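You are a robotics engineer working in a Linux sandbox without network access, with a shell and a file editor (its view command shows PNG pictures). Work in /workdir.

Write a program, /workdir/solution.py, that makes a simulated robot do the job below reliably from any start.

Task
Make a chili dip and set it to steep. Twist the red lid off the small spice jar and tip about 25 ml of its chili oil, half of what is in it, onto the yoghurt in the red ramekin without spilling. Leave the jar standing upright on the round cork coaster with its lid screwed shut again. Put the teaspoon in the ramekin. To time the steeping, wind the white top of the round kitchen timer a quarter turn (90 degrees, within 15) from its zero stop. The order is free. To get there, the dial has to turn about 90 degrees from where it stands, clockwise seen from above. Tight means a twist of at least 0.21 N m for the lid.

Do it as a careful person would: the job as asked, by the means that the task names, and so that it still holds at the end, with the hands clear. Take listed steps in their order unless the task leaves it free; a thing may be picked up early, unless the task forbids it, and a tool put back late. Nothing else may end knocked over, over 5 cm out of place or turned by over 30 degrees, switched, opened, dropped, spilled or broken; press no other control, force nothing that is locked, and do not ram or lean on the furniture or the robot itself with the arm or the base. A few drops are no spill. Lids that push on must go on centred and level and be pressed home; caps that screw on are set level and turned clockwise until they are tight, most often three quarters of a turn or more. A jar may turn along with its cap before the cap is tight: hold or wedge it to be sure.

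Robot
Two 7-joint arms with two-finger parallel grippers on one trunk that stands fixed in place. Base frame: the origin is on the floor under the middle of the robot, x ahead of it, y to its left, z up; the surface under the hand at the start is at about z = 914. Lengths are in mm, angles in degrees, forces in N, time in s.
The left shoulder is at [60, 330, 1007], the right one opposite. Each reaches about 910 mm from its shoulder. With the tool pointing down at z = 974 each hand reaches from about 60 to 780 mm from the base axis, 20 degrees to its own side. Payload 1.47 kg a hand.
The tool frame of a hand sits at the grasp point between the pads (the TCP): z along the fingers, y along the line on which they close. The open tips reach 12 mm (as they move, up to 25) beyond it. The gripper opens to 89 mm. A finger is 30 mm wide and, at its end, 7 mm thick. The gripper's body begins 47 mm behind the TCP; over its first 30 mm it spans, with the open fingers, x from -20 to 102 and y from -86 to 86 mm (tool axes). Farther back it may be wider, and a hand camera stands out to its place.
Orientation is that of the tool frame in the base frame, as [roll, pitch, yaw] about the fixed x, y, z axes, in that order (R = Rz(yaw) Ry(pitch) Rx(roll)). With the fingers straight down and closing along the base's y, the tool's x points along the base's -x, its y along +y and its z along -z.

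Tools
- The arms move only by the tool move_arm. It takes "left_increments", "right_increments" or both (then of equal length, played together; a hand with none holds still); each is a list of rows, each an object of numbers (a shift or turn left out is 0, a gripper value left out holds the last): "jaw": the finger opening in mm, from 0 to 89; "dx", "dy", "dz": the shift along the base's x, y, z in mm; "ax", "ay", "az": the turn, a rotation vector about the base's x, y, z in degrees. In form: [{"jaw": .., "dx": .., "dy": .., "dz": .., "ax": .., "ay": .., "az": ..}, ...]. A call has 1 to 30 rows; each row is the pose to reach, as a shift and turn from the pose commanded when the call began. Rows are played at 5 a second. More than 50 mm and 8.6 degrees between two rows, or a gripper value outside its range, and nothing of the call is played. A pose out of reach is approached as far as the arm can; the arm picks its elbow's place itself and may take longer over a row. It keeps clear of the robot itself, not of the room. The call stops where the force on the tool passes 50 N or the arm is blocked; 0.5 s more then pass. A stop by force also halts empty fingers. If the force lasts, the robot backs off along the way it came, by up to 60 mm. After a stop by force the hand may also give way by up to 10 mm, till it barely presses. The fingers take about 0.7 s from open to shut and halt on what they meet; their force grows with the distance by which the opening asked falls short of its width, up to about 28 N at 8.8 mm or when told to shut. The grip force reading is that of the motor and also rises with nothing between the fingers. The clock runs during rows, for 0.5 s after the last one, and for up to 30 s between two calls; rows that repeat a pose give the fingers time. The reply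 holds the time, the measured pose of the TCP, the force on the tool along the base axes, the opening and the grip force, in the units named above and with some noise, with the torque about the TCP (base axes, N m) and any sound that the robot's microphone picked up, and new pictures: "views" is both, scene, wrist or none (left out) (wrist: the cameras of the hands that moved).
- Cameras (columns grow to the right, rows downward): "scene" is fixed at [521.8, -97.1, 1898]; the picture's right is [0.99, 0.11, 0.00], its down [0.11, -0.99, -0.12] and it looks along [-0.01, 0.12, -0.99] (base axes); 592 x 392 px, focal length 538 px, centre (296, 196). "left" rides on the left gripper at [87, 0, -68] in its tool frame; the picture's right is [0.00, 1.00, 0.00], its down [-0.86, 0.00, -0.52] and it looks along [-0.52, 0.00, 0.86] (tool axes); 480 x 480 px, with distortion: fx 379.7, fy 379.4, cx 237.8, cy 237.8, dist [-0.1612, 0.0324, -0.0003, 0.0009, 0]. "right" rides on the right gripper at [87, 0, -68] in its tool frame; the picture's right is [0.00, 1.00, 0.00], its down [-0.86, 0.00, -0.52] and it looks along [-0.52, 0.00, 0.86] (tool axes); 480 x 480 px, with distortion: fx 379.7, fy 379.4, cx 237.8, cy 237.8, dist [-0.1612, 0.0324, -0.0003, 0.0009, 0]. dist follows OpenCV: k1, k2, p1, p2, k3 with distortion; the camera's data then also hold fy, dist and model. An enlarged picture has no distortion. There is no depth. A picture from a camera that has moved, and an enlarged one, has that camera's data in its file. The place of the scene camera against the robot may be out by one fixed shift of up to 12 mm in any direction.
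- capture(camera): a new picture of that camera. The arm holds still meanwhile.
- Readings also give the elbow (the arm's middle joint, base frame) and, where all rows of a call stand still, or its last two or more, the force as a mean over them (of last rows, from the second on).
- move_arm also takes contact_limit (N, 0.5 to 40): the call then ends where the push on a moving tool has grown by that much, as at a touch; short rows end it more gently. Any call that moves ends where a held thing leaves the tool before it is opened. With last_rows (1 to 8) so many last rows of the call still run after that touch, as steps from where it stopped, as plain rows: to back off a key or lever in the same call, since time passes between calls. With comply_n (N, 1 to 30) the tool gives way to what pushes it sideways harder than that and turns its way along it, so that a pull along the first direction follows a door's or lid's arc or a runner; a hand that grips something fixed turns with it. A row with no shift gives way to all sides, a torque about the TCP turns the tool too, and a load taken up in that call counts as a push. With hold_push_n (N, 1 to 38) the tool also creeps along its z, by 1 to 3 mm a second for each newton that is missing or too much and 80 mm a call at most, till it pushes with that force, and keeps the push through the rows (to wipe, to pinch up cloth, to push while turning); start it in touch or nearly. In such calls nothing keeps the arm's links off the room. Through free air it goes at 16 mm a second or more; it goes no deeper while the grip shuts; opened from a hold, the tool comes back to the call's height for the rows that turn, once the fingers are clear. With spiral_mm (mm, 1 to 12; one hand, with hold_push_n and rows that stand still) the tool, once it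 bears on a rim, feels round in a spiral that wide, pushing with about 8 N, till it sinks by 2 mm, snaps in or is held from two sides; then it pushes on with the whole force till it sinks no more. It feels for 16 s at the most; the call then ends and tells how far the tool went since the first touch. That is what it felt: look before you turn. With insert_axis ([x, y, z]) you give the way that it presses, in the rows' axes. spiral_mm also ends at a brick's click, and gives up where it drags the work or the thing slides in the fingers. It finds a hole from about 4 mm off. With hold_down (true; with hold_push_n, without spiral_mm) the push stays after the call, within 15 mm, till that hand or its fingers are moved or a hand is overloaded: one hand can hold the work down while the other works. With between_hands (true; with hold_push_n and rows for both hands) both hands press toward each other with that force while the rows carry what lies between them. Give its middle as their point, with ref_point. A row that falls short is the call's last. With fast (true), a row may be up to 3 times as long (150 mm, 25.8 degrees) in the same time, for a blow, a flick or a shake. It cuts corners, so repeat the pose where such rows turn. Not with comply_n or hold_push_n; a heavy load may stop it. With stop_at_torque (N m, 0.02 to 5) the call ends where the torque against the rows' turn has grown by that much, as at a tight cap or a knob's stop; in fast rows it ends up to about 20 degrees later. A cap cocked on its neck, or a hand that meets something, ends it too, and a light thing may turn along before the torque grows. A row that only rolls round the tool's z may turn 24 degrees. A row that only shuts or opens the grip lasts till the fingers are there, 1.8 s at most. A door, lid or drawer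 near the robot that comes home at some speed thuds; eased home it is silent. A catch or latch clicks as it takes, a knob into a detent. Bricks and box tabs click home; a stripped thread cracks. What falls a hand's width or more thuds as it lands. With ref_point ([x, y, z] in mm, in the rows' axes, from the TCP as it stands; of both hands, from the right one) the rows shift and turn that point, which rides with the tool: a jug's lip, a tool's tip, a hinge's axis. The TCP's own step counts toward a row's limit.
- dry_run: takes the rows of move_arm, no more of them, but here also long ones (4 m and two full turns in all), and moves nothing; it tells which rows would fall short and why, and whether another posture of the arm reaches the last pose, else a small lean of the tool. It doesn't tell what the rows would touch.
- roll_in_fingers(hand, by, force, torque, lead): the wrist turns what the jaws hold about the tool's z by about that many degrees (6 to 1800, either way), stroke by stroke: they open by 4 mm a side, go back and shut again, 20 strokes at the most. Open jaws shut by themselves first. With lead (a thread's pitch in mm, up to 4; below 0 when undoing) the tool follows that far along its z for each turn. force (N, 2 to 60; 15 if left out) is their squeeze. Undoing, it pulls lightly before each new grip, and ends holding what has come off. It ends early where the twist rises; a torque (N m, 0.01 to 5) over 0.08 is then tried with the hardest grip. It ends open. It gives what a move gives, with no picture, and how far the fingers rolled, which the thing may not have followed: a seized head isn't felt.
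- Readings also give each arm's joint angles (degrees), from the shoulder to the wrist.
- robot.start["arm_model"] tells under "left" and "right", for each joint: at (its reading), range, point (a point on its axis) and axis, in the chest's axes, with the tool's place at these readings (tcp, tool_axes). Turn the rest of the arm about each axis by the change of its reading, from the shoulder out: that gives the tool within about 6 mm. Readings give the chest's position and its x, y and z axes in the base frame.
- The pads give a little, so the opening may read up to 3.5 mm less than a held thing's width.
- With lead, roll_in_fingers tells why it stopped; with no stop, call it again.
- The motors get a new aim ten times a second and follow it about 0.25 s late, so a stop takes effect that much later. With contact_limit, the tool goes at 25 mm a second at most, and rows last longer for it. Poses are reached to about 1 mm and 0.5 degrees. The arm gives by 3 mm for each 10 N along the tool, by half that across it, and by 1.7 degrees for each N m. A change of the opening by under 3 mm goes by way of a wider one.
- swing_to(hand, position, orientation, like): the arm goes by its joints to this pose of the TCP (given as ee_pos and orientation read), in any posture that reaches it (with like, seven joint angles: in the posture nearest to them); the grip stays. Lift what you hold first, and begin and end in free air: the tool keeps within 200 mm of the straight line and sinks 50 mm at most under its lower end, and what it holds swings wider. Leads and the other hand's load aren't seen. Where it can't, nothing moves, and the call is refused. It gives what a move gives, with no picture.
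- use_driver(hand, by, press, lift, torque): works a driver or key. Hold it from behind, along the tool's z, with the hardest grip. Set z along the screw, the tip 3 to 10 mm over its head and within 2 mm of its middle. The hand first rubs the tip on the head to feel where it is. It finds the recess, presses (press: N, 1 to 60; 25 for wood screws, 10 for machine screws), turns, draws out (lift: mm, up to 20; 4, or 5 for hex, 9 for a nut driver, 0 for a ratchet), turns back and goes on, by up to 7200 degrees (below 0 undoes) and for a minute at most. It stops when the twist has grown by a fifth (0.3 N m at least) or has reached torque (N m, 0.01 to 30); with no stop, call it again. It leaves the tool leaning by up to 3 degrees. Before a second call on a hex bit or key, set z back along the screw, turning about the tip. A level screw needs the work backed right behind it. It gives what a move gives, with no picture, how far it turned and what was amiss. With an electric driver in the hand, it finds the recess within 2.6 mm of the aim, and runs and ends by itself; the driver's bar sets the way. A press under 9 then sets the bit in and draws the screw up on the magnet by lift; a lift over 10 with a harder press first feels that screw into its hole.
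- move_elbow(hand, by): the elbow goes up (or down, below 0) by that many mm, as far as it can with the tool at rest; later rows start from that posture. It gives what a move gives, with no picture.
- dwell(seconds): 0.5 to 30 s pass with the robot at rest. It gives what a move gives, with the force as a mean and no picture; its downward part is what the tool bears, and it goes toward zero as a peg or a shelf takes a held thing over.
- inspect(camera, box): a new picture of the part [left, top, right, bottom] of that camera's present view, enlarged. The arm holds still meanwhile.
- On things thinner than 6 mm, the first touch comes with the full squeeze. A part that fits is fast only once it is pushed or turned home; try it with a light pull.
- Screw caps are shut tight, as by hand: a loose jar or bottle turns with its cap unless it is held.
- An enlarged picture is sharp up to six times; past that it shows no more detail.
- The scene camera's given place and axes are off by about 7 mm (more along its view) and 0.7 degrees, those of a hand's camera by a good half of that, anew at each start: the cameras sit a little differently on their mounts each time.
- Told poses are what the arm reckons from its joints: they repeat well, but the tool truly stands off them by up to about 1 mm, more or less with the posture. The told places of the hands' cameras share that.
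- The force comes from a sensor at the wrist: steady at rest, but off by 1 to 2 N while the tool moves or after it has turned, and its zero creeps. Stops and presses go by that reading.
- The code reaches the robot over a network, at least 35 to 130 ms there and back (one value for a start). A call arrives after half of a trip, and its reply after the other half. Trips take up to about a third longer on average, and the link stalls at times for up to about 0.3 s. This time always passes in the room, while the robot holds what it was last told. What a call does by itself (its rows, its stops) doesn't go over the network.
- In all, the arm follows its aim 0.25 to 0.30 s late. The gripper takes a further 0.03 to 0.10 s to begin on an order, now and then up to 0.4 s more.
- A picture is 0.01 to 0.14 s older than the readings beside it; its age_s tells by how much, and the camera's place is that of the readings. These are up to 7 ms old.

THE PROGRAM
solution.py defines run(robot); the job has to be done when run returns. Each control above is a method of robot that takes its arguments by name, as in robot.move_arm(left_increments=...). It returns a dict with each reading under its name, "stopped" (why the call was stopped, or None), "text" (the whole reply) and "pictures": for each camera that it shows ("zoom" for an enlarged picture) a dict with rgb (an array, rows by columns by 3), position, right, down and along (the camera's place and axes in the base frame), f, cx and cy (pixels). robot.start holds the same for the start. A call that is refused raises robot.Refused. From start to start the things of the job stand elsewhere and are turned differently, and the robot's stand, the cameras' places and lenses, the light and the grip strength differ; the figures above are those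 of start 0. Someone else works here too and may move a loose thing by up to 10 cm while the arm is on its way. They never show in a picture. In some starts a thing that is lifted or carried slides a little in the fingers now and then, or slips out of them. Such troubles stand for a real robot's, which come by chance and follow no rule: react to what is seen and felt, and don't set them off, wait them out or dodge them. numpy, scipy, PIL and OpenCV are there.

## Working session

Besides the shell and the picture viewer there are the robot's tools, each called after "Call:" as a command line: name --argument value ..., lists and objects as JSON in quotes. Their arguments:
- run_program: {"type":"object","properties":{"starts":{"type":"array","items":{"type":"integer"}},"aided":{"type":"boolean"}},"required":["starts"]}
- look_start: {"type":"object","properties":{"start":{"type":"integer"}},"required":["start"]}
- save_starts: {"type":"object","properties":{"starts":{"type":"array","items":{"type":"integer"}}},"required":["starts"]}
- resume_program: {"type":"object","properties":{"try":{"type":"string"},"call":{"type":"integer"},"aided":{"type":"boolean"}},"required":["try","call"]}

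Start 0 reads:
t: 0.0
left_ee_pos: [368.5, 133.2, 1218.4]
left_orientation: [180.0, 0.0, 180.0]
left_ft_force: [0.0, 0.0, 0.0]
left_ft_torque: [0.0, 0.0, 0.0]
left_gripper_width: 88.7
left_finger_force: 0.0
left_joint angles: [51.3, -15.0, -14.4, 89.7, -3.8, 104.8, -143.6]
left_elbow: [53.9, 359.0, 1303.2]
right_ee_pos: [305.7, -94.9, 1249.2]
right_orientation: [180.0, 0.0, -180.0]
right_ft_force: [0.0, 0.0, 0.0]
right_ft_torque: [0.0, 0.0, 0.0]
right_gripper_width: 88.7
right_finger_force: 0.0
right_joint angles: [37.8, -15.9, 4.3, 85.3, 1.2, 110.6, -137.6]
right_elbow: [33.9, -345.0, 1303.0]
chest position: [-0.0, 0.0, 1006.9]
chest axes: [[1.0, 0.0, 0.0], [0.0, 1.0, 0.0], [0.0, 0.0, 1.0]]
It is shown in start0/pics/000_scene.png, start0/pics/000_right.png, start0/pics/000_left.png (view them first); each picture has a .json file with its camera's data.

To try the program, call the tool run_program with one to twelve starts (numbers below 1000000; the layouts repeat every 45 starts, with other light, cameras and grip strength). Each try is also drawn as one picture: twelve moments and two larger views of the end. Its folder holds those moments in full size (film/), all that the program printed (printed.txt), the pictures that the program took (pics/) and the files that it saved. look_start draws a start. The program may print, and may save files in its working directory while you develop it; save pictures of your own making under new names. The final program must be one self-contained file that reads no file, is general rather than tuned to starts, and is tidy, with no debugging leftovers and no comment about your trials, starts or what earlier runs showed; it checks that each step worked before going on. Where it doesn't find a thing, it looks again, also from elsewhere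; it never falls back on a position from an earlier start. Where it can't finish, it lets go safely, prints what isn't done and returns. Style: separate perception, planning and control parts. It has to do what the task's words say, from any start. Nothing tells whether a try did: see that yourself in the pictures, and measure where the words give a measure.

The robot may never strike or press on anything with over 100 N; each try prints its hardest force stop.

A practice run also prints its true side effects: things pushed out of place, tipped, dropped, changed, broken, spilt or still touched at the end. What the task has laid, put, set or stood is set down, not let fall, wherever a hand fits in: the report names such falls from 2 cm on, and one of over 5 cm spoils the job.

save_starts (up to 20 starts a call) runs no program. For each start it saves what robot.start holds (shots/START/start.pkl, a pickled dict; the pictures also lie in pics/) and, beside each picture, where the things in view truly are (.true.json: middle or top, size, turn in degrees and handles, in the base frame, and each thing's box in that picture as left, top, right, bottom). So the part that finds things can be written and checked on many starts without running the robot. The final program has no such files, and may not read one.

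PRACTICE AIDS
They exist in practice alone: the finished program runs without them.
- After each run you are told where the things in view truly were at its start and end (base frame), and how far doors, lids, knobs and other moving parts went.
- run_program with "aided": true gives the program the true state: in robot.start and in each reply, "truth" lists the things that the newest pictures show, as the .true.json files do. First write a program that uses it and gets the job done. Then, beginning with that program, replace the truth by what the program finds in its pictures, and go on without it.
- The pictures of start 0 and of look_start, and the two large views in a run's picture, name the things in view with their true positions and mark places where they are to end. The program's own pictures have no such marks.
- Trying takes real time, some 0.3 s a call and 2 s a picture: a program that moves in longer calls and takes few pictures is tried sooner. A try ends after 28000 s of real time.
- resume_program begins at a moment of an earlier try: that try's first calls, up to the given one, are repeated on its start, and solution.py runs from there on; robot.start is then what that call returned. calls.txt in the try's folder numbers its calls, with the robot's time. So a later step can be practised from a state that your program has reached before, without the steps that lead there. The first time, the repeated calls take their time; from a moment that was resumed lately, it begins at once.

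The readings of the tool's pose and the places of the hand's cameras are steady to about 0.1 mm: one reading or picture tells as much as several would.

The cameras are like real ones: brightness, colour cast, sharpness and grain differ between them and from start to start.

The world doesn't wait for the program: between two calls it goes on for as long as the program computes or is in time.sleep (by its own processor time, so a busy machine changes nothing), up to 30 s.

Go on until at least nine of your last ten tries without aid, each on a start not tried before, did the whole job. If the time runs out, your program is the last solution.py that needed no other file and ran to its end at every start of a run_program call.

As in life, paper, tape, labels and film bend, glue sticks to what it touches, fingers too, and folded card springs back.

```bash
cd /workdir; ls -laR . | head -50; cat start0/pics/*.json; nproc; free -g; python3 -c "import cv2, numpy, scipy; print(cv2.__version__, numpy.__version__, scipy.__version__)"
```

```text
.:
total 16
drwxr-xr-x  4 agent agent 4096 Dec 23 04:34 .
drwxr-xr-x 22 root  root  4096 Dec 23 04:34 ..
drwxr-xr-x  2 agent agent 4096 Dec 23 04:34 pics
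drwxr-xr-x  3 agent agent 4096 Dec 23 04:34 start0

./pics:
total 8
drwxr-xr-x 2 agent agent 4096 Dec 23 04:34 .
drwxr-xr-x 4 agent agent 4096 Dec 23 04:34 ..

./start0:
total 12
drwxr-xr-x 3 agent agent 4096 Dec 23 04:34 .
drwxr-xr-x 4 agent agent 4096 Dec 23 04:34 ..
drwxr-xr-x 2 agent agent 4096 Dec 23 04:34 pics

./start0/pics:
total 1136
drwxr-xr-x 2 agent agent   4096 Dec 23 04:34 .
drwxr-xr-x 3 agent agent   4096 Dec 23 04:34 ..
-rw-r--r-- 1 agent agent    269 Jan  1  1970 000_left.json
-rw-r--r-- 1 agent agent 395126 Jan  1  1970 000_left.png
-rw-r--r-- 1 agent agent    271 Jan  1  1970 000_right.json
-rw-r--r-- 1 agent agent 347712 Jan  1  1970 000_right.png
-rw-r--r-- 1 agent agent    193 Jan  1  1970 000_scene.json
-rw-r--r-- 1 agent agent 396777 Jan  1  1970 000_scene.png
{"position": [282.1, 132.8, 1285.9], "right": [-0.002, 1.0, 0.0005], "down": [0.8566, 0.0015, 0.516], "along": [0.516, 0.0014, -0.8566], "f": 379.7, "cx": 237.8, "cy": 237.8, "fy": 379.4, "dist": [-0.1612, 0.0324, -0.0003, 0.0009, 0], "model": "radial", "age_s": 0.023}{"position": [219.1, -94.8, 1317.3], "right": [-0.0007, 1.0, -0.0002], "down": [0.8565, 0.0008, 0.516], "along": [0.516, 0.0002, -0.8565], "f": 379.7, "cx": 237.8, "cy": 237.8, "fy": 379.4, "dist": [-0.1612, 0.0324, -0.0003, 0.0009, 0], "model": "radial", "age_s": 0.021}{"position": [521.8, -97.1, 1898.0], "right": [0.9936, 0.1128, 0.0], "down": [0.112, -0.9866, -0.1189], "along": [-0.0134, 0.1181, -0.9929], "f": 538.5, "cx": 296.0, "cy": 196.0, "age_s": 0.02}2
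               total        used        free      shared  buff/cache   available
Mem:               3           0           3           0           0           3
Swap:              0           0           0
4.12.0 2.3.5 1.16.1
```

View /workdir/start0/pics/000_scene.png

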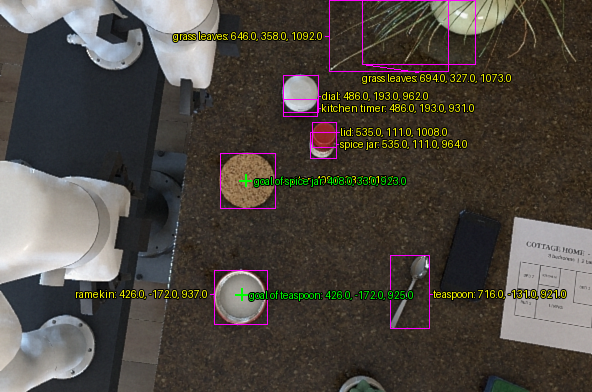

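View /workdir/start0/pics/000_right.png

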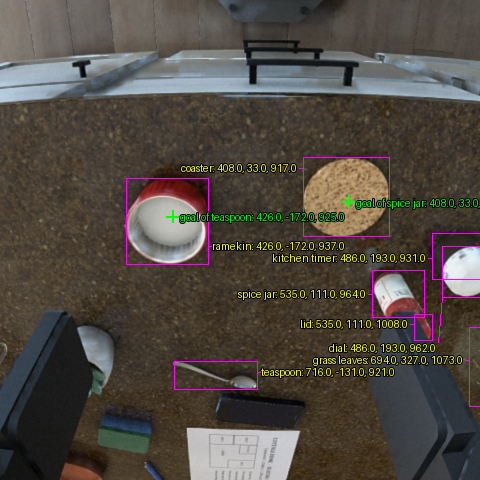

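View /workdir/start0/pics/000_left.png

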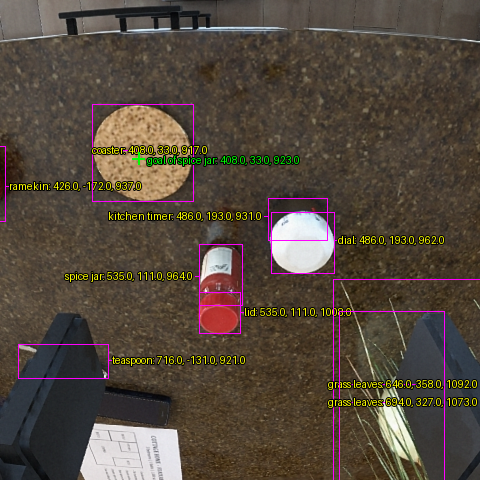

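Call:
save_starts --starts '[0,1,2,3,4,5,6,7,8,9,10,11,12,13,14,15,16,17,18,19]'

```text
shots/0: start.pkl, pics/000_scene.true.json, pics/000_right.true.json, pics/000_left.true.json
shots/1: start.pkl, pics/000_scene.true.json, pics/000_right.true.json, pics/000_left.true.json
start 2: the simulator could not run this start; take another
shots/3: start.pkl, pics/000_scene.true.json, pics/000_right.true.json, pics/000_left.true.json
shots/4: start.pkl, pics/000_scene.true.json, pics/000_right.true.json, pics/000_left.true.json
shots/5: start.pkl, pics/000_scene.true.json, pics/000_right.true.json, pics/000_left.true.json
shots/6: start.pkl, pics/000_scene.true.json, pics/000_right.true.json, pics/000_left.true.json
shots/7: start.pkl, pics/000_scene.true.json, pics/000_right.true.json, pics/000_left.true.json
shots/8: start.pkl, pics/000_scene.true.json, pics/000_right.true.json, pics/000_left.true.json
shots/9: start.pkl, pics/000_scene.true.json, pics/000_right.true.json, pics/000_left.true.json
shots/10: start.pkl, pics/000_scene.true.json, pics/000_right.true.json, pics/000_left.true.json
shots/11: start.pkl, pics/000_scene.true.json, pics/000_right.true.json, pics/000_left.true.json
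shots/12: start.pkl, pics/000_scene.true.json, pics/000_right.true.json, pics/000_left.true.json
shots/13: start.pkl, pics/000_scene.true.json, pics/000_right.true.json, pics/000_left.true.json
shots/14: start.pkl, pics/000_scene.true.json, pics/000_right.true.json, pics/000_left.true.json
shots/15: start.pkl, pics/000_scene.true.json, pics/000_right.true.json, pics/000_left.true.json
shots/16: start.pkl, pics/000_scene.true.json, pics/000_right.true.json, pics/000_left.true.json
shots/17: start.pkl, pics/000_scene.true.json, pics/000_right.true.json, pics/000_left.true.json
shots/18: start.pkl, pics/000_scene.true.json, pics/000_right.true.json, pics/000_left.true.json
shots/19: start.pkl, pics/000_scene.true.json, pics/000_right.true.json, pics/000_left.true.json
```

```bash
cd /workdir; ls -R shots/0; cat shots/0/pics/000_scene.true.json; echo; python3 -c "
import pickle
d=pickle.load(open('shots/0/start.pkl','rb'))
for k,v in d.items():
    if k=='pictures':
        for c,p in v.items(): print(c,{a:(b.shape if a=='rgb' else b) for a,b in p.items()})
    else: print(k,':',v)
"
```

```text
shots/0:
pics
start.pkl

shots/0/pics:
000_left.json
000_left.png
000_left.true.json
000_right.json
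000_right.png
000_right.true.json
000_scene.json
000_scene.png
000_scene.true.json
{"time_s": 0.0, "things": [{"name": "spice jar", "centre": [535.0, 111.0, 964.0], "size": [43.0, 43.0, 100.0], "yaw": 9.0, "tilt": 0, "foot_top_z": [914.0, 1014.0], "box": [310, 132, 336, 158]}, {"name": "ramekin", "centre": [426.0, -172.0, 937.0], "size": [90.0, 88.0, 46.0], "yaw": -26.0, "tilt": 0, "foot_top_z": [914.0, 960.0], "box": [214, 270, 267, 324]}, {"name": "coaster", "centre": [408.0, 33.0, 917.0], "size": [100.0, 100.0, 6.0], "yaw": -40.0, "tilt": 0, "foot_top_z": [914.0, 920.0], "box": [220, 153, 275, 208]}, {"name": "teaspoon", "centre": [716.0, -131.0, 921.0], "size": [140.0, 29.0, 14.0], "yaw": 71.0, "tilt": 0, "foot_top_z": [914.0, 928.0], "handles": [[710.0, -149.0, 921.0]], "box": [390, 255, 429, 328]}, {"name": "dial", "centre": [486.0, 193.0, 962.0], "moves": "turns", "axis": [0.0, 0.0, -1.0], "pivot": [486.0, 193.0, 953.0], "now": 0.0, "shut_open": [0.0, 355.0], "box": [283, 75, 318, 112]}, {"name": "lid", "centre": [535.0, 111.0, 1008.0], "size": [39.0, 39.0, 18.0], "yaw": 9.0, "tilt": 0, "foot_top_z": [999.0, 1017.0], "box": [312, 122, 336, 147]}, {"name": "kitchen timer", "centre": [486.0, 193.0, 931.0], "size": [62.0, 62.0, 34.0], "yaw": -113.0, "tilt": 0, "foot_top_z": [914.0, 948.0], "box": [283, 99, 317, 116]}, {"name": "grass leaves", "centre": [646.0, 358.0, 1092.0], "moves": "turns", "axis": [0.31, -0.95, 0.0], "pivot": [753.0, 403.0, 1067.0], "now": 1.4, "shut_open": [-85.0, 70.0], "box": [329, 0, 448, 71]}, {"name": "grass leaves", "centre": [694.0, 327.0, 1073.0], "moves": "turns", "axis": [0.81, -0.59, 0.0], "pivot": [759.0, 395.0, 1067.0], "now": 0.3, "shut_open": [-85.0, 70.0], "box": [362, 0, 475, 64]}]}
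stopped : None
text : t: 0.0
left_ee_pos: [368.5, 133.2, 1218.4]
left_orientation: [180.0, 0.0, 180.0]
left_ft_force: [0.0, 0.0, 0.0]
left_ft_torque: [0.0, 0.0, 0.0]
left_gripper_width: 88.7
left_finger_force: 0.0
left_joint angles: [51.3, -15.0, -14.4, 89.7, -3.8, 104.8, -143.6]
left_elbow: [53.9, 359.0, 1303.2]
right_ee_pos: [305.7, -94.9, 1249.2]
right_orientation: [180.0, 0.0, -180.0]
right_ft_force: [0.0, 0.0, 0.0]
right_ft_torque: [0.0, 0.0, 0.0]
right_gripper_width: 88.7
right_finger_force: 0.0
right_joint angles: [37.8, -15.9, 4.3, 85.3, 1.2, 110.6, -137.6]
right_elbow: [33.9, -345.0, 1303.0]
chest position: [-0.0, 0.0, 1006.9]
chest axes: [[1.0, 0.0, 0.0], [0.0, 1.0, 0.0], [0.0, 0.0, 1.0]]
t : 0.0
left_ee_pos : [368.5, 133.2, 1218.4]
left_orientation : [180.0, 0.0, 180.0]
left_ft_force : [0.0, 0.0, 0.0]
left_ft_torque : [0.0, 0.0, 0.0]
left_gripper_width : 88.7
left_finger_force : 0.0
left_joint angles : [51.3, -15.0, -14.4, 89.7, -3.8, 104.8, -143.6]
left_elbow : [53.9, 359.0, 1303.2]
right_ee_pos : [305.7, -94.9, 1249.2]
right_orientation : [180.0, 0.0, -180.0]
right_ft_force : [0.0, 0.0, 0.0]
right_ft_torque : [0.0, 0.0, 0.0]
right_gripper_width : 88.7
right_finger_force : 0.0
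right_joint angles : [37.8, -15.9, 4.3, 85.3, 1.2, 110.6, -137.6]
right_elbow : [33.9, -345.0, 1303.0]
chest position : [-0.0, 0.0, 1006.9]
chest axes : [[1.0, 0.0, 0.0], [0.0, 1.0, 0.0], [0.0, 0.0, 1.0]]
scene {'position': array([ 521.8,  -97.1, 1898. ]), 'right': array([0.9936, 0.1128, 0.    ]), 'down': array([ 0.112 , -0.9866, -0.1189]), 'along': array([-0.0134,  0.1181, -0.9929]), 'f': 538.5, 'cx': 296.0, 'cy': 196.0, 'age_s': 0.02, 'rgb': (392, 592, 3)}
right {'position': array([ 219.1,  -94.8, 1317.3]), 'right': array([-7.e-04,  1.e+00, -2.e-04]), 'down': array([8.565e-01, 8.000e-04, 5.160e-01]), 'along': array([ 5.160e-01,  2.000e-04, -8.565e-01]), 'f': 379.7, 'cx': 237.8, 'cy': 237.8, 'fy': 379.4, 'dist': array([-0.1612,  0.0324, -0.0003,  0.0009,  0.    ]), 'model': 'radial', 'age_s': 0.021, 'rgb': (480, 480, 3)}
left {'position': array([ 282.1,  132.8, 1285.9]), 'right': array([-2.e-03,  1.e+00,  5.e-04]), 'down': array([0.8566, 0.0015, 0.516 ]), 'along': array([ 0.516 ,  0.0014, -0.8566]), 'f': 379.7, 'cx': 237.8, 'cy': 237.8, 'fy': 379.4, 'dist': array([-0.1612,  0.0324, -0.0003,  0.0009,  0.    ]), 'model': 'radial', 'age_s': 0.023, 'rgb': (480, 480, 3)}
arm_model : {'left': {'at': [51.3, -14.96, -14.4, 89.71, -3.8, 104.8, -143.56], 'range': [[-175.0, 175.0], [-116.0, 118.0], [-175.0, 175.0], [-3.0, 181.0], [-175.0, 175.0], [-95.0, 178.0], [-175.0, 175.0]], 'point': [[60.0, 330.0, 0.0], [60.0, 330.0, 0.0], [12.7, 389.0, 283.1], [53.6, 358.8, 296.2], [307.4, 178.2, 458.3], [307.4, 178.2, 458.3], [368.5, 133.1, 361.2]], 'axis': [[0.0, 0.0, -1.0], [0.7804, 0.6252, 0.0], [0.1614, -0.2014, -0.9661], [0.6057, 0.7931, -0.0642], [-0.7784, 0.5738, -0.2549], [0.5934, 0.8049, -0.0001], [0.0005, -0.0002, 1.0]], 'slides': [False, False, False, False, False, False, False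], 'tcp': [368.5, 133.1, 211.4], 'tool_axes': [[-1.0, -0.0008, 0.0005], [-0.0008, 1.0, 0.0002], [-0.0005, 0.0002, -1.0]]}, 'right': {'at': [37.77, -15.88, 4.32, 85.29, 1.24, 110.58, -137.63], 'range': [[-175.0, 175.0], [-116.0, 118.0], [-175.0, 175.0], [-3.0, 181.0], [-175.0, 175.0], [-95.0, 178.0], [-175.0, 175.0]], 'point': [[60.0, -330.0, 0.0], [60.0, -330.0, 0.0], [-3.4, -379.1, 281.8], [34.0, -345.1, 296.1], [249.7, -146.0, 488.9], [249.7, -146.0, 488.9], [305.8, -94.9, 391.9]], 'axis': [[0.0, 0.0, 1.0], [-0.6126, 0.7904, 0.0], [-0.2163, -0.1677, 0.9618], [-0.6681, 0.7437, -0.0206], [0.6917, 0.6312, 0.351], [-0.6739, 0.7388, -0.0003], [-0.0002, -0.0006, -1.0]], 'slides': [False, False, False, False, False, False, False], 'tcp': [305.8, -95.0, 242.1], 'tool_axes': [[-1.0, 0.0, 0.0002], [0.0, 1.0, -0.0006], [-0.0002, -0.0006, -1.0]]}}
```

Call:
save_starts --starts '[20,21,22,23,24,25,26,27,28,29,30,31,32,33,34,35,36,37,38,39]'

```text
shots/20: start.pkl, pics/000_scene.true.json, pics/000_right.true.json, pics/000_left.true.json
shots/21: start.pkl, pics/000_scene.true.json, pics/000_right.true.json, pics/000_left.true.json
shots/22: start.pkl, pics/000_scene.true.json, pics/000_right.true.json, pics/000_left.true.json
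shots/23: start.pkl, pics/000_scene.true.json, pics/000_right.true.json, pics/000_left.true.json
shots/24: start.pkl, pics/000_scene.true.json, pics/000_right.true.json, pics/000_left.true.json
shots/25: start.pkl, pics/000_scene.true.json, pics/000_right.true.json, pics/000_left.true.json
shots/26: start.pkl, pics/000_scene.true.json, pics/000_right.true.json, pics/000_left.true.json
shots/27: start.pkl, pics/000_scene.true.json, pics/000_right.true.json, pics/000_left.true.json
shots/28: start.pkl, pics/000_scene.true.json, pics/000_right.true.json, pics/000_left.true.json
shots/29: start.pkl, pics/000_scene.true.json, pics/000_right.true.json, pics/000_left.true.json
shots/30: start.pkl, pics/000_scene.true.json, pics/000_right.true.json, pics/000_left.true.json
shots/31: start.pkl, pics/000_scene.true.json, pics/000_right.true.json, pics/000_left.true.json
shots/32: start.pkl, pics/000_scene.true.json, pics/000_right.true.json, pics/000_left.true.json
shots/33: start.pkl, pics/000_scene.true.json, pics/000_right.true.json, pics/000_left.true.json
shots/34: start.pkl, pics/000_scene.true.json, pics/000_right.true.json, pics/000_left.true.json
shots/35: start.pkl, pics/000_scene.true.json, pics/000_right.true.json, pics/000_left.true.json
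shots/36: start.pkl, pics/000_scene.true.json, pics/000_right.true.json, pics/000_left.true.json
shots/37: start.pkl, pics/000_scene.true.json, pics/000_right.true.json, pics/000_left.true.json
shots/38: start.pkl, pics/000_scene.true.json, pics/000_right.true.json, pics/000_left.true.json
shots/39: start.pkl, pics/000_scene.true.json, pics/000_right.true.json, pics/000_left.true.json
```

Call:
save_starts --starts '[40,41,42,43,44,45,46,47,48,49,50,51,52,53,54,55,56,57,58,59]'

```text
shots/40: start.pkl, pics/000_scene.true.json, pics/000_right.true.json, pics/000_left.true.json
shots/41: start.pkl, pics/000_scene.true.json, pics/000_right.true.json, pics/000_left.true.json
shots/42: start.pkl, pics/000_scene.true.json, pics/000_right.true.json, pics/000_left.true.json
shots/43: start.pkl, pics/000_scene.true.json, pics/000_right.true.json, pics/000_left.true.json
shots/44: start.pkl, pics/000_scene.true.json, pics/000_right.true.json, pics/000_left.true.json
shots/45: start.pkl, pics/000_scene.true.json, pics/000_right.true.json, pics/000_left.true.json
shots/46: start.pkl, pics/000_scene.true.json, pics/000_right.true.json, pics/000_left.true.json
start 47: the simulator could not run this start; take another
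shots/48: start.pkl, pics/000_scene.true.json, pics/000_right.true.json, pics/000_left.true.json
shots/49: start.pkl, pics/000_scene.true.json, pics/000_right.true.json, pics/000_left.true.json
shots/50: start.pkl, pics/000_scene.true.json, pics/000_right.true.json, pics/000_left.true.json
shots/51: start.pkl, pics/000_scene.true.json, pics/000_right.true.json, pics/000_left.true.json
shots/52: start.pkl, pics/000_scene.true.json, pics/000_right.true.json, pics/000_left.true.json
shots/53: start.pkl, pics/000_scene.true.json, pics/000_right.true.json, pics/000_left.true.json
shots/54: start.pkl, pics/000_scene.true.json, pics/000_right.true.json, pics/000_left.true.json
shots/55: start.pkl, pics/000_scene.true.json, pics/000_right.true.json, pics/000_left.true.json
shots/56: start.pkl, pics/000_scene.true.json, pics/000_right.true.json, pics/000_left.true.json
shots/57: start.pkl, pics/000_scene.true.json, pics/000_right.true.json, pics/000_left.true.json
shots/58: start.pkl, pics/000_scene.true.json, pics/000_right.true.json, pics/000_left.true.json
shots/59: start.pkl, pics/000_scene.true.json, pics/000_right.true.json, pics/000_left.true.json
```

```bash
cd /workdir; mkdir -p dev view; cat > dev/common.py <<'E'
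import pickle, json, glob, os, numpy as np, cv2
def starts(): return sorted(int(os.path.basename(p)) for p in glob.glob('/workdir/shots/*') if os.path.exists(p+'/start.pkl'))
def load(s): return pickle.load(open(f'/workdir/shots/{s}/start.pkl','rb'))
def truth(s):
    T={}
    for c in ['scene','left','right']:
        for t in json.load(open(f'/workdir/shots/{s}/pics/000_{c}.true.json'))['things']:
            T.setdefault(t['name'],t)
    return T
def sheet(ims,cols,path):
    h=max(i.shape[0] for i in ims); w=max(i.shape[1] for i in ims)
    rows=(len(ims)+cols-1)//cols
    o=np.zeros((rows*h,cols*w,3),np.uint8)
    for k,i in enumerate(ims):
        if i.ndim==2: i=np.dstack([i]*3)
        o[k//cols*h:k//cols*h+i.shape[0],k%cols*w:k%cols*w+i.shape[1]]=i
    cv2.imwrite(path,o[:,:,::-1])
def lab(im,t):
    im=np.ascontiguousarray(im).copy(); cv2.putText(im,str(t),(4,18),0,0.6,(0,0,0),3);cv2.putText(im,str(t),(4,18),0,0.6,(255,255,0),1); return im
E
cd dev; python3 -c "
from common import *
S=starts()
for s in S:
    T=truth(s); d=load(s)
    o=f'{s:3d} '
    for n in ['spice jar','ramekin','coaster','teaspoon','kitchen timer']:
        t=T.get(n)
        o+= f'{n[:4]} '+(str([int(v) for v in t['centre']])+'%4d '%t['yaw'] if t else 'NONE ')
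    print(o, d['pictures']['scene']['position'].round(), [k for k in T if k not in ['spice jar','ramekin','coaster','teaspoon','kitchen timer','lid','dial']])
for k in range(4):
    ss=[s for s in S if s<45][k*12:k*12+12]
    sheet([lab(load(s)['pictures']['scene']['rgb'],s) for s in ss],3,f'../view/scenes{k}.png')
"
python3 -c "
from common import *
for n in ['spice jar','ramekin','coaster','teaspoon','kitchen timer','lid']:
    print(n,set(tuple(truth(s)[n]['size']) for s in starts() if n in truth(s)), set(tuple(truth(s)[n]['foot_top_z']) for s in starts() if n in truth(s)))
print(set((truth(s)['dial']['now'],truth(s)['dial']['centre'][2]) for s in starts()))
"
```

```text
  0 spic [535, 111, 964]   9 rame [426, -172, 937] -26 coas [408, 33, 917] -40 teas [716, -131, 921]  71 kitc [486, 193, 931]-113  [ 522.  -97. 1898.] ['grass leaves']
  1 spic [366, -103, 964]-118 rame [332, 4, 937]-137 coas [660, 153, 917]  13 teas [419, -269, 921]  -1 kitc [532, 0, 931] -69  [ 244.  682. 1594.] ['grass leaves', 'succulent']
  3 spic [368, 165, 964]  -6 rame [325, 58, 937]  10 coas [691, 110, 917]-107 teas [366, -201, 921]  88 kitc [518, 309, 931]  51  [ 743.   93. 1892.] ['grass leaves', 'succulent', 'top peninsula stack drawer']
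  4 spic [483, 96, 964] -18 rame [473, -285, 937]-157 coas [463, -130, 917]  13 teas [730, -244, 921] -83 kitc [385, 358, 931] 108  [ 660. -103. 1987.] ['grass leaves', 'succulent']
  5 spic [376, 249, 964]  89 rame [628, 3, 937] -90 coas [650, 199, 917] 172 teas [406, -160, 921]  40 kitc [526, -43, 931] -90  [ 655.  -49. 1960.] ['grass leaves', 'succulent', 'measuring jug']
  6 spic [571, 193, 964] 109 rame [437, -209, 937] 139 coas [456, -24, 917] 179 teas [607, -74, 921]-167 kitc [401, 255, 931]  29  [ 664.  181. 1843.] ['grass leaves', 'succulent']
  7 spic [411, 230, 964] -31 rame [421, 97, 937] -40 coas [677, 219, 917]-170 teas [655, -112, 921] 171 kitc [620, 32, 931]-152  [ 370. -255. 1887.] ['grass leaves', 'top peninsula stack drawer']
  8 spic [429, -155, 964] 149 rame [567, -185, 937]  74 coas [667, 107, 917]  76 teas [676, -97, 921] 106 kitc [467, 44, 931]-167  [ 659.  215. 1869.] ['succulent', 'top peninsula stack drawer']
  9 spic [379, 206, 964] -10 rame [641, -57, 937] -37 coas [653, 228, 917] 143 teas [491, -233, 921] 156 kitc NONE  [ 800. -293. 1782.] []
 10 spic [433, 19, 964] -47 rame [457, -161, 937]-122 coas [485, 235, 917] 142 teas [625, -142, 921]  -9 kitc [347, 92, 931] 146  [ 282. -659. 1517.] ['grass leaves', 'succulent']
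 11 spic [465, -163, 964] 141 rame [405, -1, 937] 125 coas [651, 8, 917]  58 teas [595, -195, 921] 178 kitc [504, 358, 931] -97  [ 367.  -17. 1926.] ['grass leaves', 'succulent']
 12 spic [288, 64, 964] 165 rame [396, -308, 937] 175 coas [621, 190, 917]   7 teas [586, 76, 921]  15 kitc [347, 159, 931]-162  [ 564.  -37. 2000.] ['grass leaves']
 13 spic [307, -37, 964] -97 rame [431, 72, 937] -76 coas [566, -4, 917]  24 teas [716, -286, 921]  80 kitc [304, 93, 931]  30  [ -17.  596. 1334.] ['succulent', 'grass leaves']
 14 spic [466, -163, 964]  29 rame [295, -166, 937]-100 coas [574, 89, 917]-174 teas [593, -251, 921] 165 kitc [435, 168, 931] -33  [ 506. -339. 1876.] ['grass leaves']
 15 spic [273, 52, 964]-154 rame [575, 90, 937] 136 coas [515, 230, 917]  78 teas [654, -128, 921]  11 kitc [417, 19, 931]-170  [ 376.  983. 1905.] ['grass leaves']
 16 spic [424, -32, 964] -79 rame [395, -375, 937] -44 coas [702, 157, 917]-177 teas [602, 6, 921] -36 kitc [275, 64, 931] 126  [ 138. -986. 1407.] ['grass leaves', 'succulent', 'top peninsula stack drawer']
 17 spic [548, -52, 964]-171 rame [284, -132, 937] -21 coas [657, 107, 917] 179 teas [566, -185, 921]  66 kitc [283, -17, 931]  70  [ 909.  650. 1957.] ['grass leaves', 'succulent']
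 18 spic [428, -130, 964] -30 rame [349, 24, 937] -19 coas [591, 115, 917] -18 teas [510, -22, 921] 154 kitc [512, 376, 931]-116  [ 666. -777. 1746.] ['grass leaves', 'succulent']
 19 spic [399, 112, 964]  82 rame [430, -209, 937] -17 coas [559, -6, 917]-162 teas [624, 118, 921] 170 kitc [438, 238, 931] 173  [ 412. -125. 1901.] ['grass leaves']
 20 spic [320, 165, 964] -51 rame [381, -36, 937] 146 coas [786, 119, 917]   4 teas [697, -152, 921]  86 kitc [442, 297, 931] -30  [ 281. -767. 1424.] ['grass leaves']
 21 spic [329, 91, 964]  57 rame [337, -193, 937]  28 coas [594, 132, 917] -54 teas [623, -184, 921] -27 kitc [436, 115, 931]  -7  [ 413. -144. 1943.] ['grass leaves']
 22 spic [377, 112, 964] -29 rame [596, -79, 937]-108 coas [594, 54, 917]  70 teas [456, -221, 921] 145 kitc [511, 245, 931] -46  [ 725. -724. 1933.] ['grass leaves', 'succulent']
 23 spic [495, -9, 964] 134 rame [418, -209, 937]  84 coas [628, 169, 917]  32 teas [594, -100, 921] 120 kitc [325, 11, 931] 153  [ 325.  -23. 1984.] ['grass leaves']
 24 spic [657, 135, 964] 120 rame [423, -168, 937]-163 coas [644, -28, 917] 169 teas [434, -21, 921] 136 kitc [317, 80, 931]  76  [ 507.   98. 1902.] ['grass leaves', 'artificial grass bunch']
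 25 spic [495, -187, 964]  20 rame [334, -160, 937]-174 coas [569, 24, 917]  20 teas [596, -127, 921]  81 kitc NONE  [ 430.   68. 1895.] ['grass leaves']
 26 spic [275, 222, 964]  52 rame [448, -20, 937] 144 coas [588, 260, 917]  25 teas [659, -45, 921]  62 kitc [294, 15, 931]  19  [ 427. -317. 1962.] ['grass leaves', 'succulent', 'measuring jug']
 27 spic [419, 159, 964] 134 rame [293, -104, 937] 143 coas [436, -152, 917] -30 teas [627, -162, 921] 112 kitc [557, 200, 931]-119  [ 369. -458. 2176.] ['grass leaves']
 28 spic [500, -71, 964]  36 rame [464, -208, 937]  -1 coas [652, 73, 917]-176 teas [595, -185, 921]  56 kitc [478, 208, 931] 160  [ 497.   48. 1882.] ['succulent', 'grass leaves']
 29 spic [499, 102, 964]  11 rame [373, -301, 937]-134 coas [618, 4, 917] -15 teas [619, -175, 921]  65 kitc [386, 77, 931] -18  [ 573.  -95. 1910.] ['grass leaves']
 30 spic [583, 167, 964]-130 rame [290, -59, 937] -35 coas [601, 9, 917]  -9 teas [488, -214, 921] -25 kitc [459, 264, 931] 136  [  48.  616. 2039.] ['grass leaves']
 31 spic [414, -116, 964]  78 rame [314, -113, 937]  61 coas [622, 135, 917]  68 teas [646, -232, 921] 126 kitc [319, 63, 931]-120  [ 782. -149. 2260.] ['grass leaves', 'succulent']
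 32 spic [525, 152, 964] -42 rame [364, -183, 937]-149 coas [638, 200, 917] 151 teas [757, -292, 921] -90 kitc [507, 286, 931]  91  [ 649. -605. 1793.] ['grass leaves']
 33 spic [379, 146, 964] -15 rame [551, -145, 937] 180 coas [587, 203, 917] 125 teas [473, -296, 921] 105 kitc [365, 334, 931]  34  [ 778. -614. 1613.] ['grass leaves', 'succulent']
 34 spic [265, 62, 964]-150 rame [419, -62, 937] 170 coas [604, 194, 917] 115 teas [556, -31, 921]   3 kitc [421, 324, 931] 132  [ 346.  656. 1745.] ['succulent']
 35 spic [281, -2, 964]  19 rame [322, -156, 937]-116 coas [489, -34, 917] 178 teas [557, -197, 921] 126 kitc NONE  [ 502.  -70. 1909.] ['succulent', 'grass leaves']
 36 spic [461, 135, 964] -98 rame [414, -224, 937] -66 coas [611, 245, 917]-150 teas [650, -103, 921]-137 kitc NONE  [  -5.  808. 1262.] ['grass leaves']
 37 spic [364, -105, 964] 168 rame [337, 37, 937]  97 coas [614, 129, 917] 131 teas [737, -264, 921]  72 kitc [522, 302, 931]-110  [ 528.  149. 1981.] ['grass leaves']
 38 spic [352, -53, 964] -85 rame [401, -218, 937]-177 coas [732, 156, 917] 161 teas [457, 12, 921]-123 kitc [289, 57, 931] -58  [ -18. -811. 1293.] ['grass leaves', 'succulent']
 39 spic [508, 97, 964] 143 rame [445, -122, 937]-127 coas [654, 36, 917]-141 teas [752, -305, 921]  95 kitc [692, 208, 931] -33  [ 599. -269. 1942.] ['grass leaves']
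 40 spic [403, 183, 964] -29 rame [495, -152, 937] -15 coas [657, 68, 917] 148 teas [620, -203, 921]  99 kitc [359, 283, 931]  30  [ 509. -598. 1736.] ['grass leaves', 'succulent']
 41 spic [534, 35, 964] -66 rame [529, -321, 937]  91 coas [555, -176, 917] -49 teas [661, -232, 921] -86 kitc [385, 70, 931] -14  [ 282. -764. 1569.] ['grass leaves']
 42 spic [317, 174, 964]-146 rame [373, 34, 937]-156 coas [559, 55, 917]  17 teas [497, -112, 921]  66 kitc [432, 292, 931]  14  [ 464.  727. 1475.] ['grass leaves', 'top peninsula stack drawer', 'succulent']
 43 spic [272, 175, 935]  94 rame [412, -25, 937]-164 coas [693, 150, 917] -14 teas [455, -191, 921]  54 kitc [420, 318, 931]  61  [ 559.  -22. 1962.] ['grass leaves', 'succulent', 'top peninsula stack drawer']
 44 spic [374, 68, 964] 118 rame [492, -343, 937]  44 coas [447, -97, 917]-108 teas [493, -219, 921] 157 kitc [402, 331, 931]-112  [ 600. -220. 1912.] []
 45 spic [535, 111, 964]   9 rame [426, -172, 937] -26 coas [408, 33, 917] -40 teas [716, -131, 921]  71 kitc [486, 193, 931]-113  [ 704. -171. 1851.] ['grass leaves']
 46 spic [366, -103, 964]-118 rame [332, 4, 937]-137 coas [660, 153, 917]  13 teas [419, -269, 921]  -1 kitc [532, 0, 931] -69  [ 143.  514. 1747.] ['grass leaves']
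 48 spic [368, 165, 964]  -6 rame [325, 58, 937]  10 coas [691, 110, 917]-107 teas [366, -201, 921]  88 kitc [518, 309, 931]  51  [ 706. -161. 1890.] ['grass leaves']
 49 spic [483, 96, 964] -18 rame [473, -285, 937]-157 coas [463, -130, 917]  13 teas [730, -244, 921] -83 kitc [385, 358, 931] 108  [ 549.  -88. 2009.] ['grass leaves', 'succulent']
 50 spic [376, 249, 964]  89 rame [628, 3, 937] -90 coas [650, 199, 917] 172 teas [406, -160, 921]  40 kitc [526, -43, 931] -90  [ 357.  295. 1929.] ['grass leaves', 'succulent', 'measuring jug']
 51 spic [571, 193, 964] 109 rame [437, -209, 937] 139 coas [456, -24, 917] 179 teas [607, -74, 921]-167 kitc [401, 255, 931]  29  [ 627. -206. 1853.] ['grass leaves']
 52 spic [411, 230, 964] -31 rame [421, 97, 937] -40 coas [677, 219, 917]-170 teas [655, -112, 921] 171 kitc [620, 32, 931]-152  [ 872. -541. 1522.] ['succulent', 'top peninsula stack drawer', 'mobile phone']
 53 spic [429, -155, 964] 149 rame [567, -185, 937]  74 coas [667, 107, 917]  76 teas [676, -97, 921] 106 kitc [467, 44, 931]-167  [ 465. -113. 1932.] ['grass leaves']
 54 spic [379, 206, 964] -10 rame [641, -57, 937] -37 coas [653, 228, 917] 143 teas [491, -233, 921] 156 kitc [565, 425, 931] -95  [ 480. -507. 1729.] ['grass leaves']
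 55 spic [433, 19, 964] -47 rame [457, -161, 937]-122 coas [485, 235, 917] 142 teas [625, -142, 921]  -9 kitc [347, 92, 931] 146  [ 452. -789. 1931.] ['grass leaves', 'succulent']
 56 spic [465, -163, 964] 141 rame [405, -1, 937] 125 coas [651, 8, 917]  58 teas [595, -195, 921] 178 kitc NONE  [ 561.  319. 1889.] ['succulent']
 57 spic [288, 64, 964] 165 rame [396, -308, 937] 175 coas [621, 190, 917]   7 teas [586, 76, 921]  15 kitc [347, 159, 931]-162  [ 703.   64. 1947.] ['grass leaves']
 58 spic [307, -37, 964] -97 rame [431, 72, 937] -76 coas [566, -4, 917]  24 teas [716, -286, 921]  80 kitc [304, 93, 931]  30  [  -5.    6. 1497.] ['succulent', 'grass leaves']
 59 spic [466, -163, 964]  29 rame [295, -166, 937]-100 coas [574, 89, 917]-174 teas [593, -251, 921] 165 kitc [435, 168, 931] -33  [ 540.   76. 1920.] ['grass leaves']
spice jar {(43.0, 43.0, 100.0)} {(908.0, 961.0), (914.0, 1014.0)}
ramekin {(90.0, 88.0, 46.0)} {(914.0, 960.0)}
coaster {(100.0, 100.0, 6.0)} {(914.0, 920.0)}
teaspoon {(140.0, 29.0, 14.0)} {(914.0, 928.0)}
kitchen timer {(62.0, 62.0, 34.0)} {(914.0, 948.0)}
lid {(39.0, 39.0, 18.0)} {(999.0, 1017.0), (911.0, 958.0)}
{(0.0, 962.0)}
```

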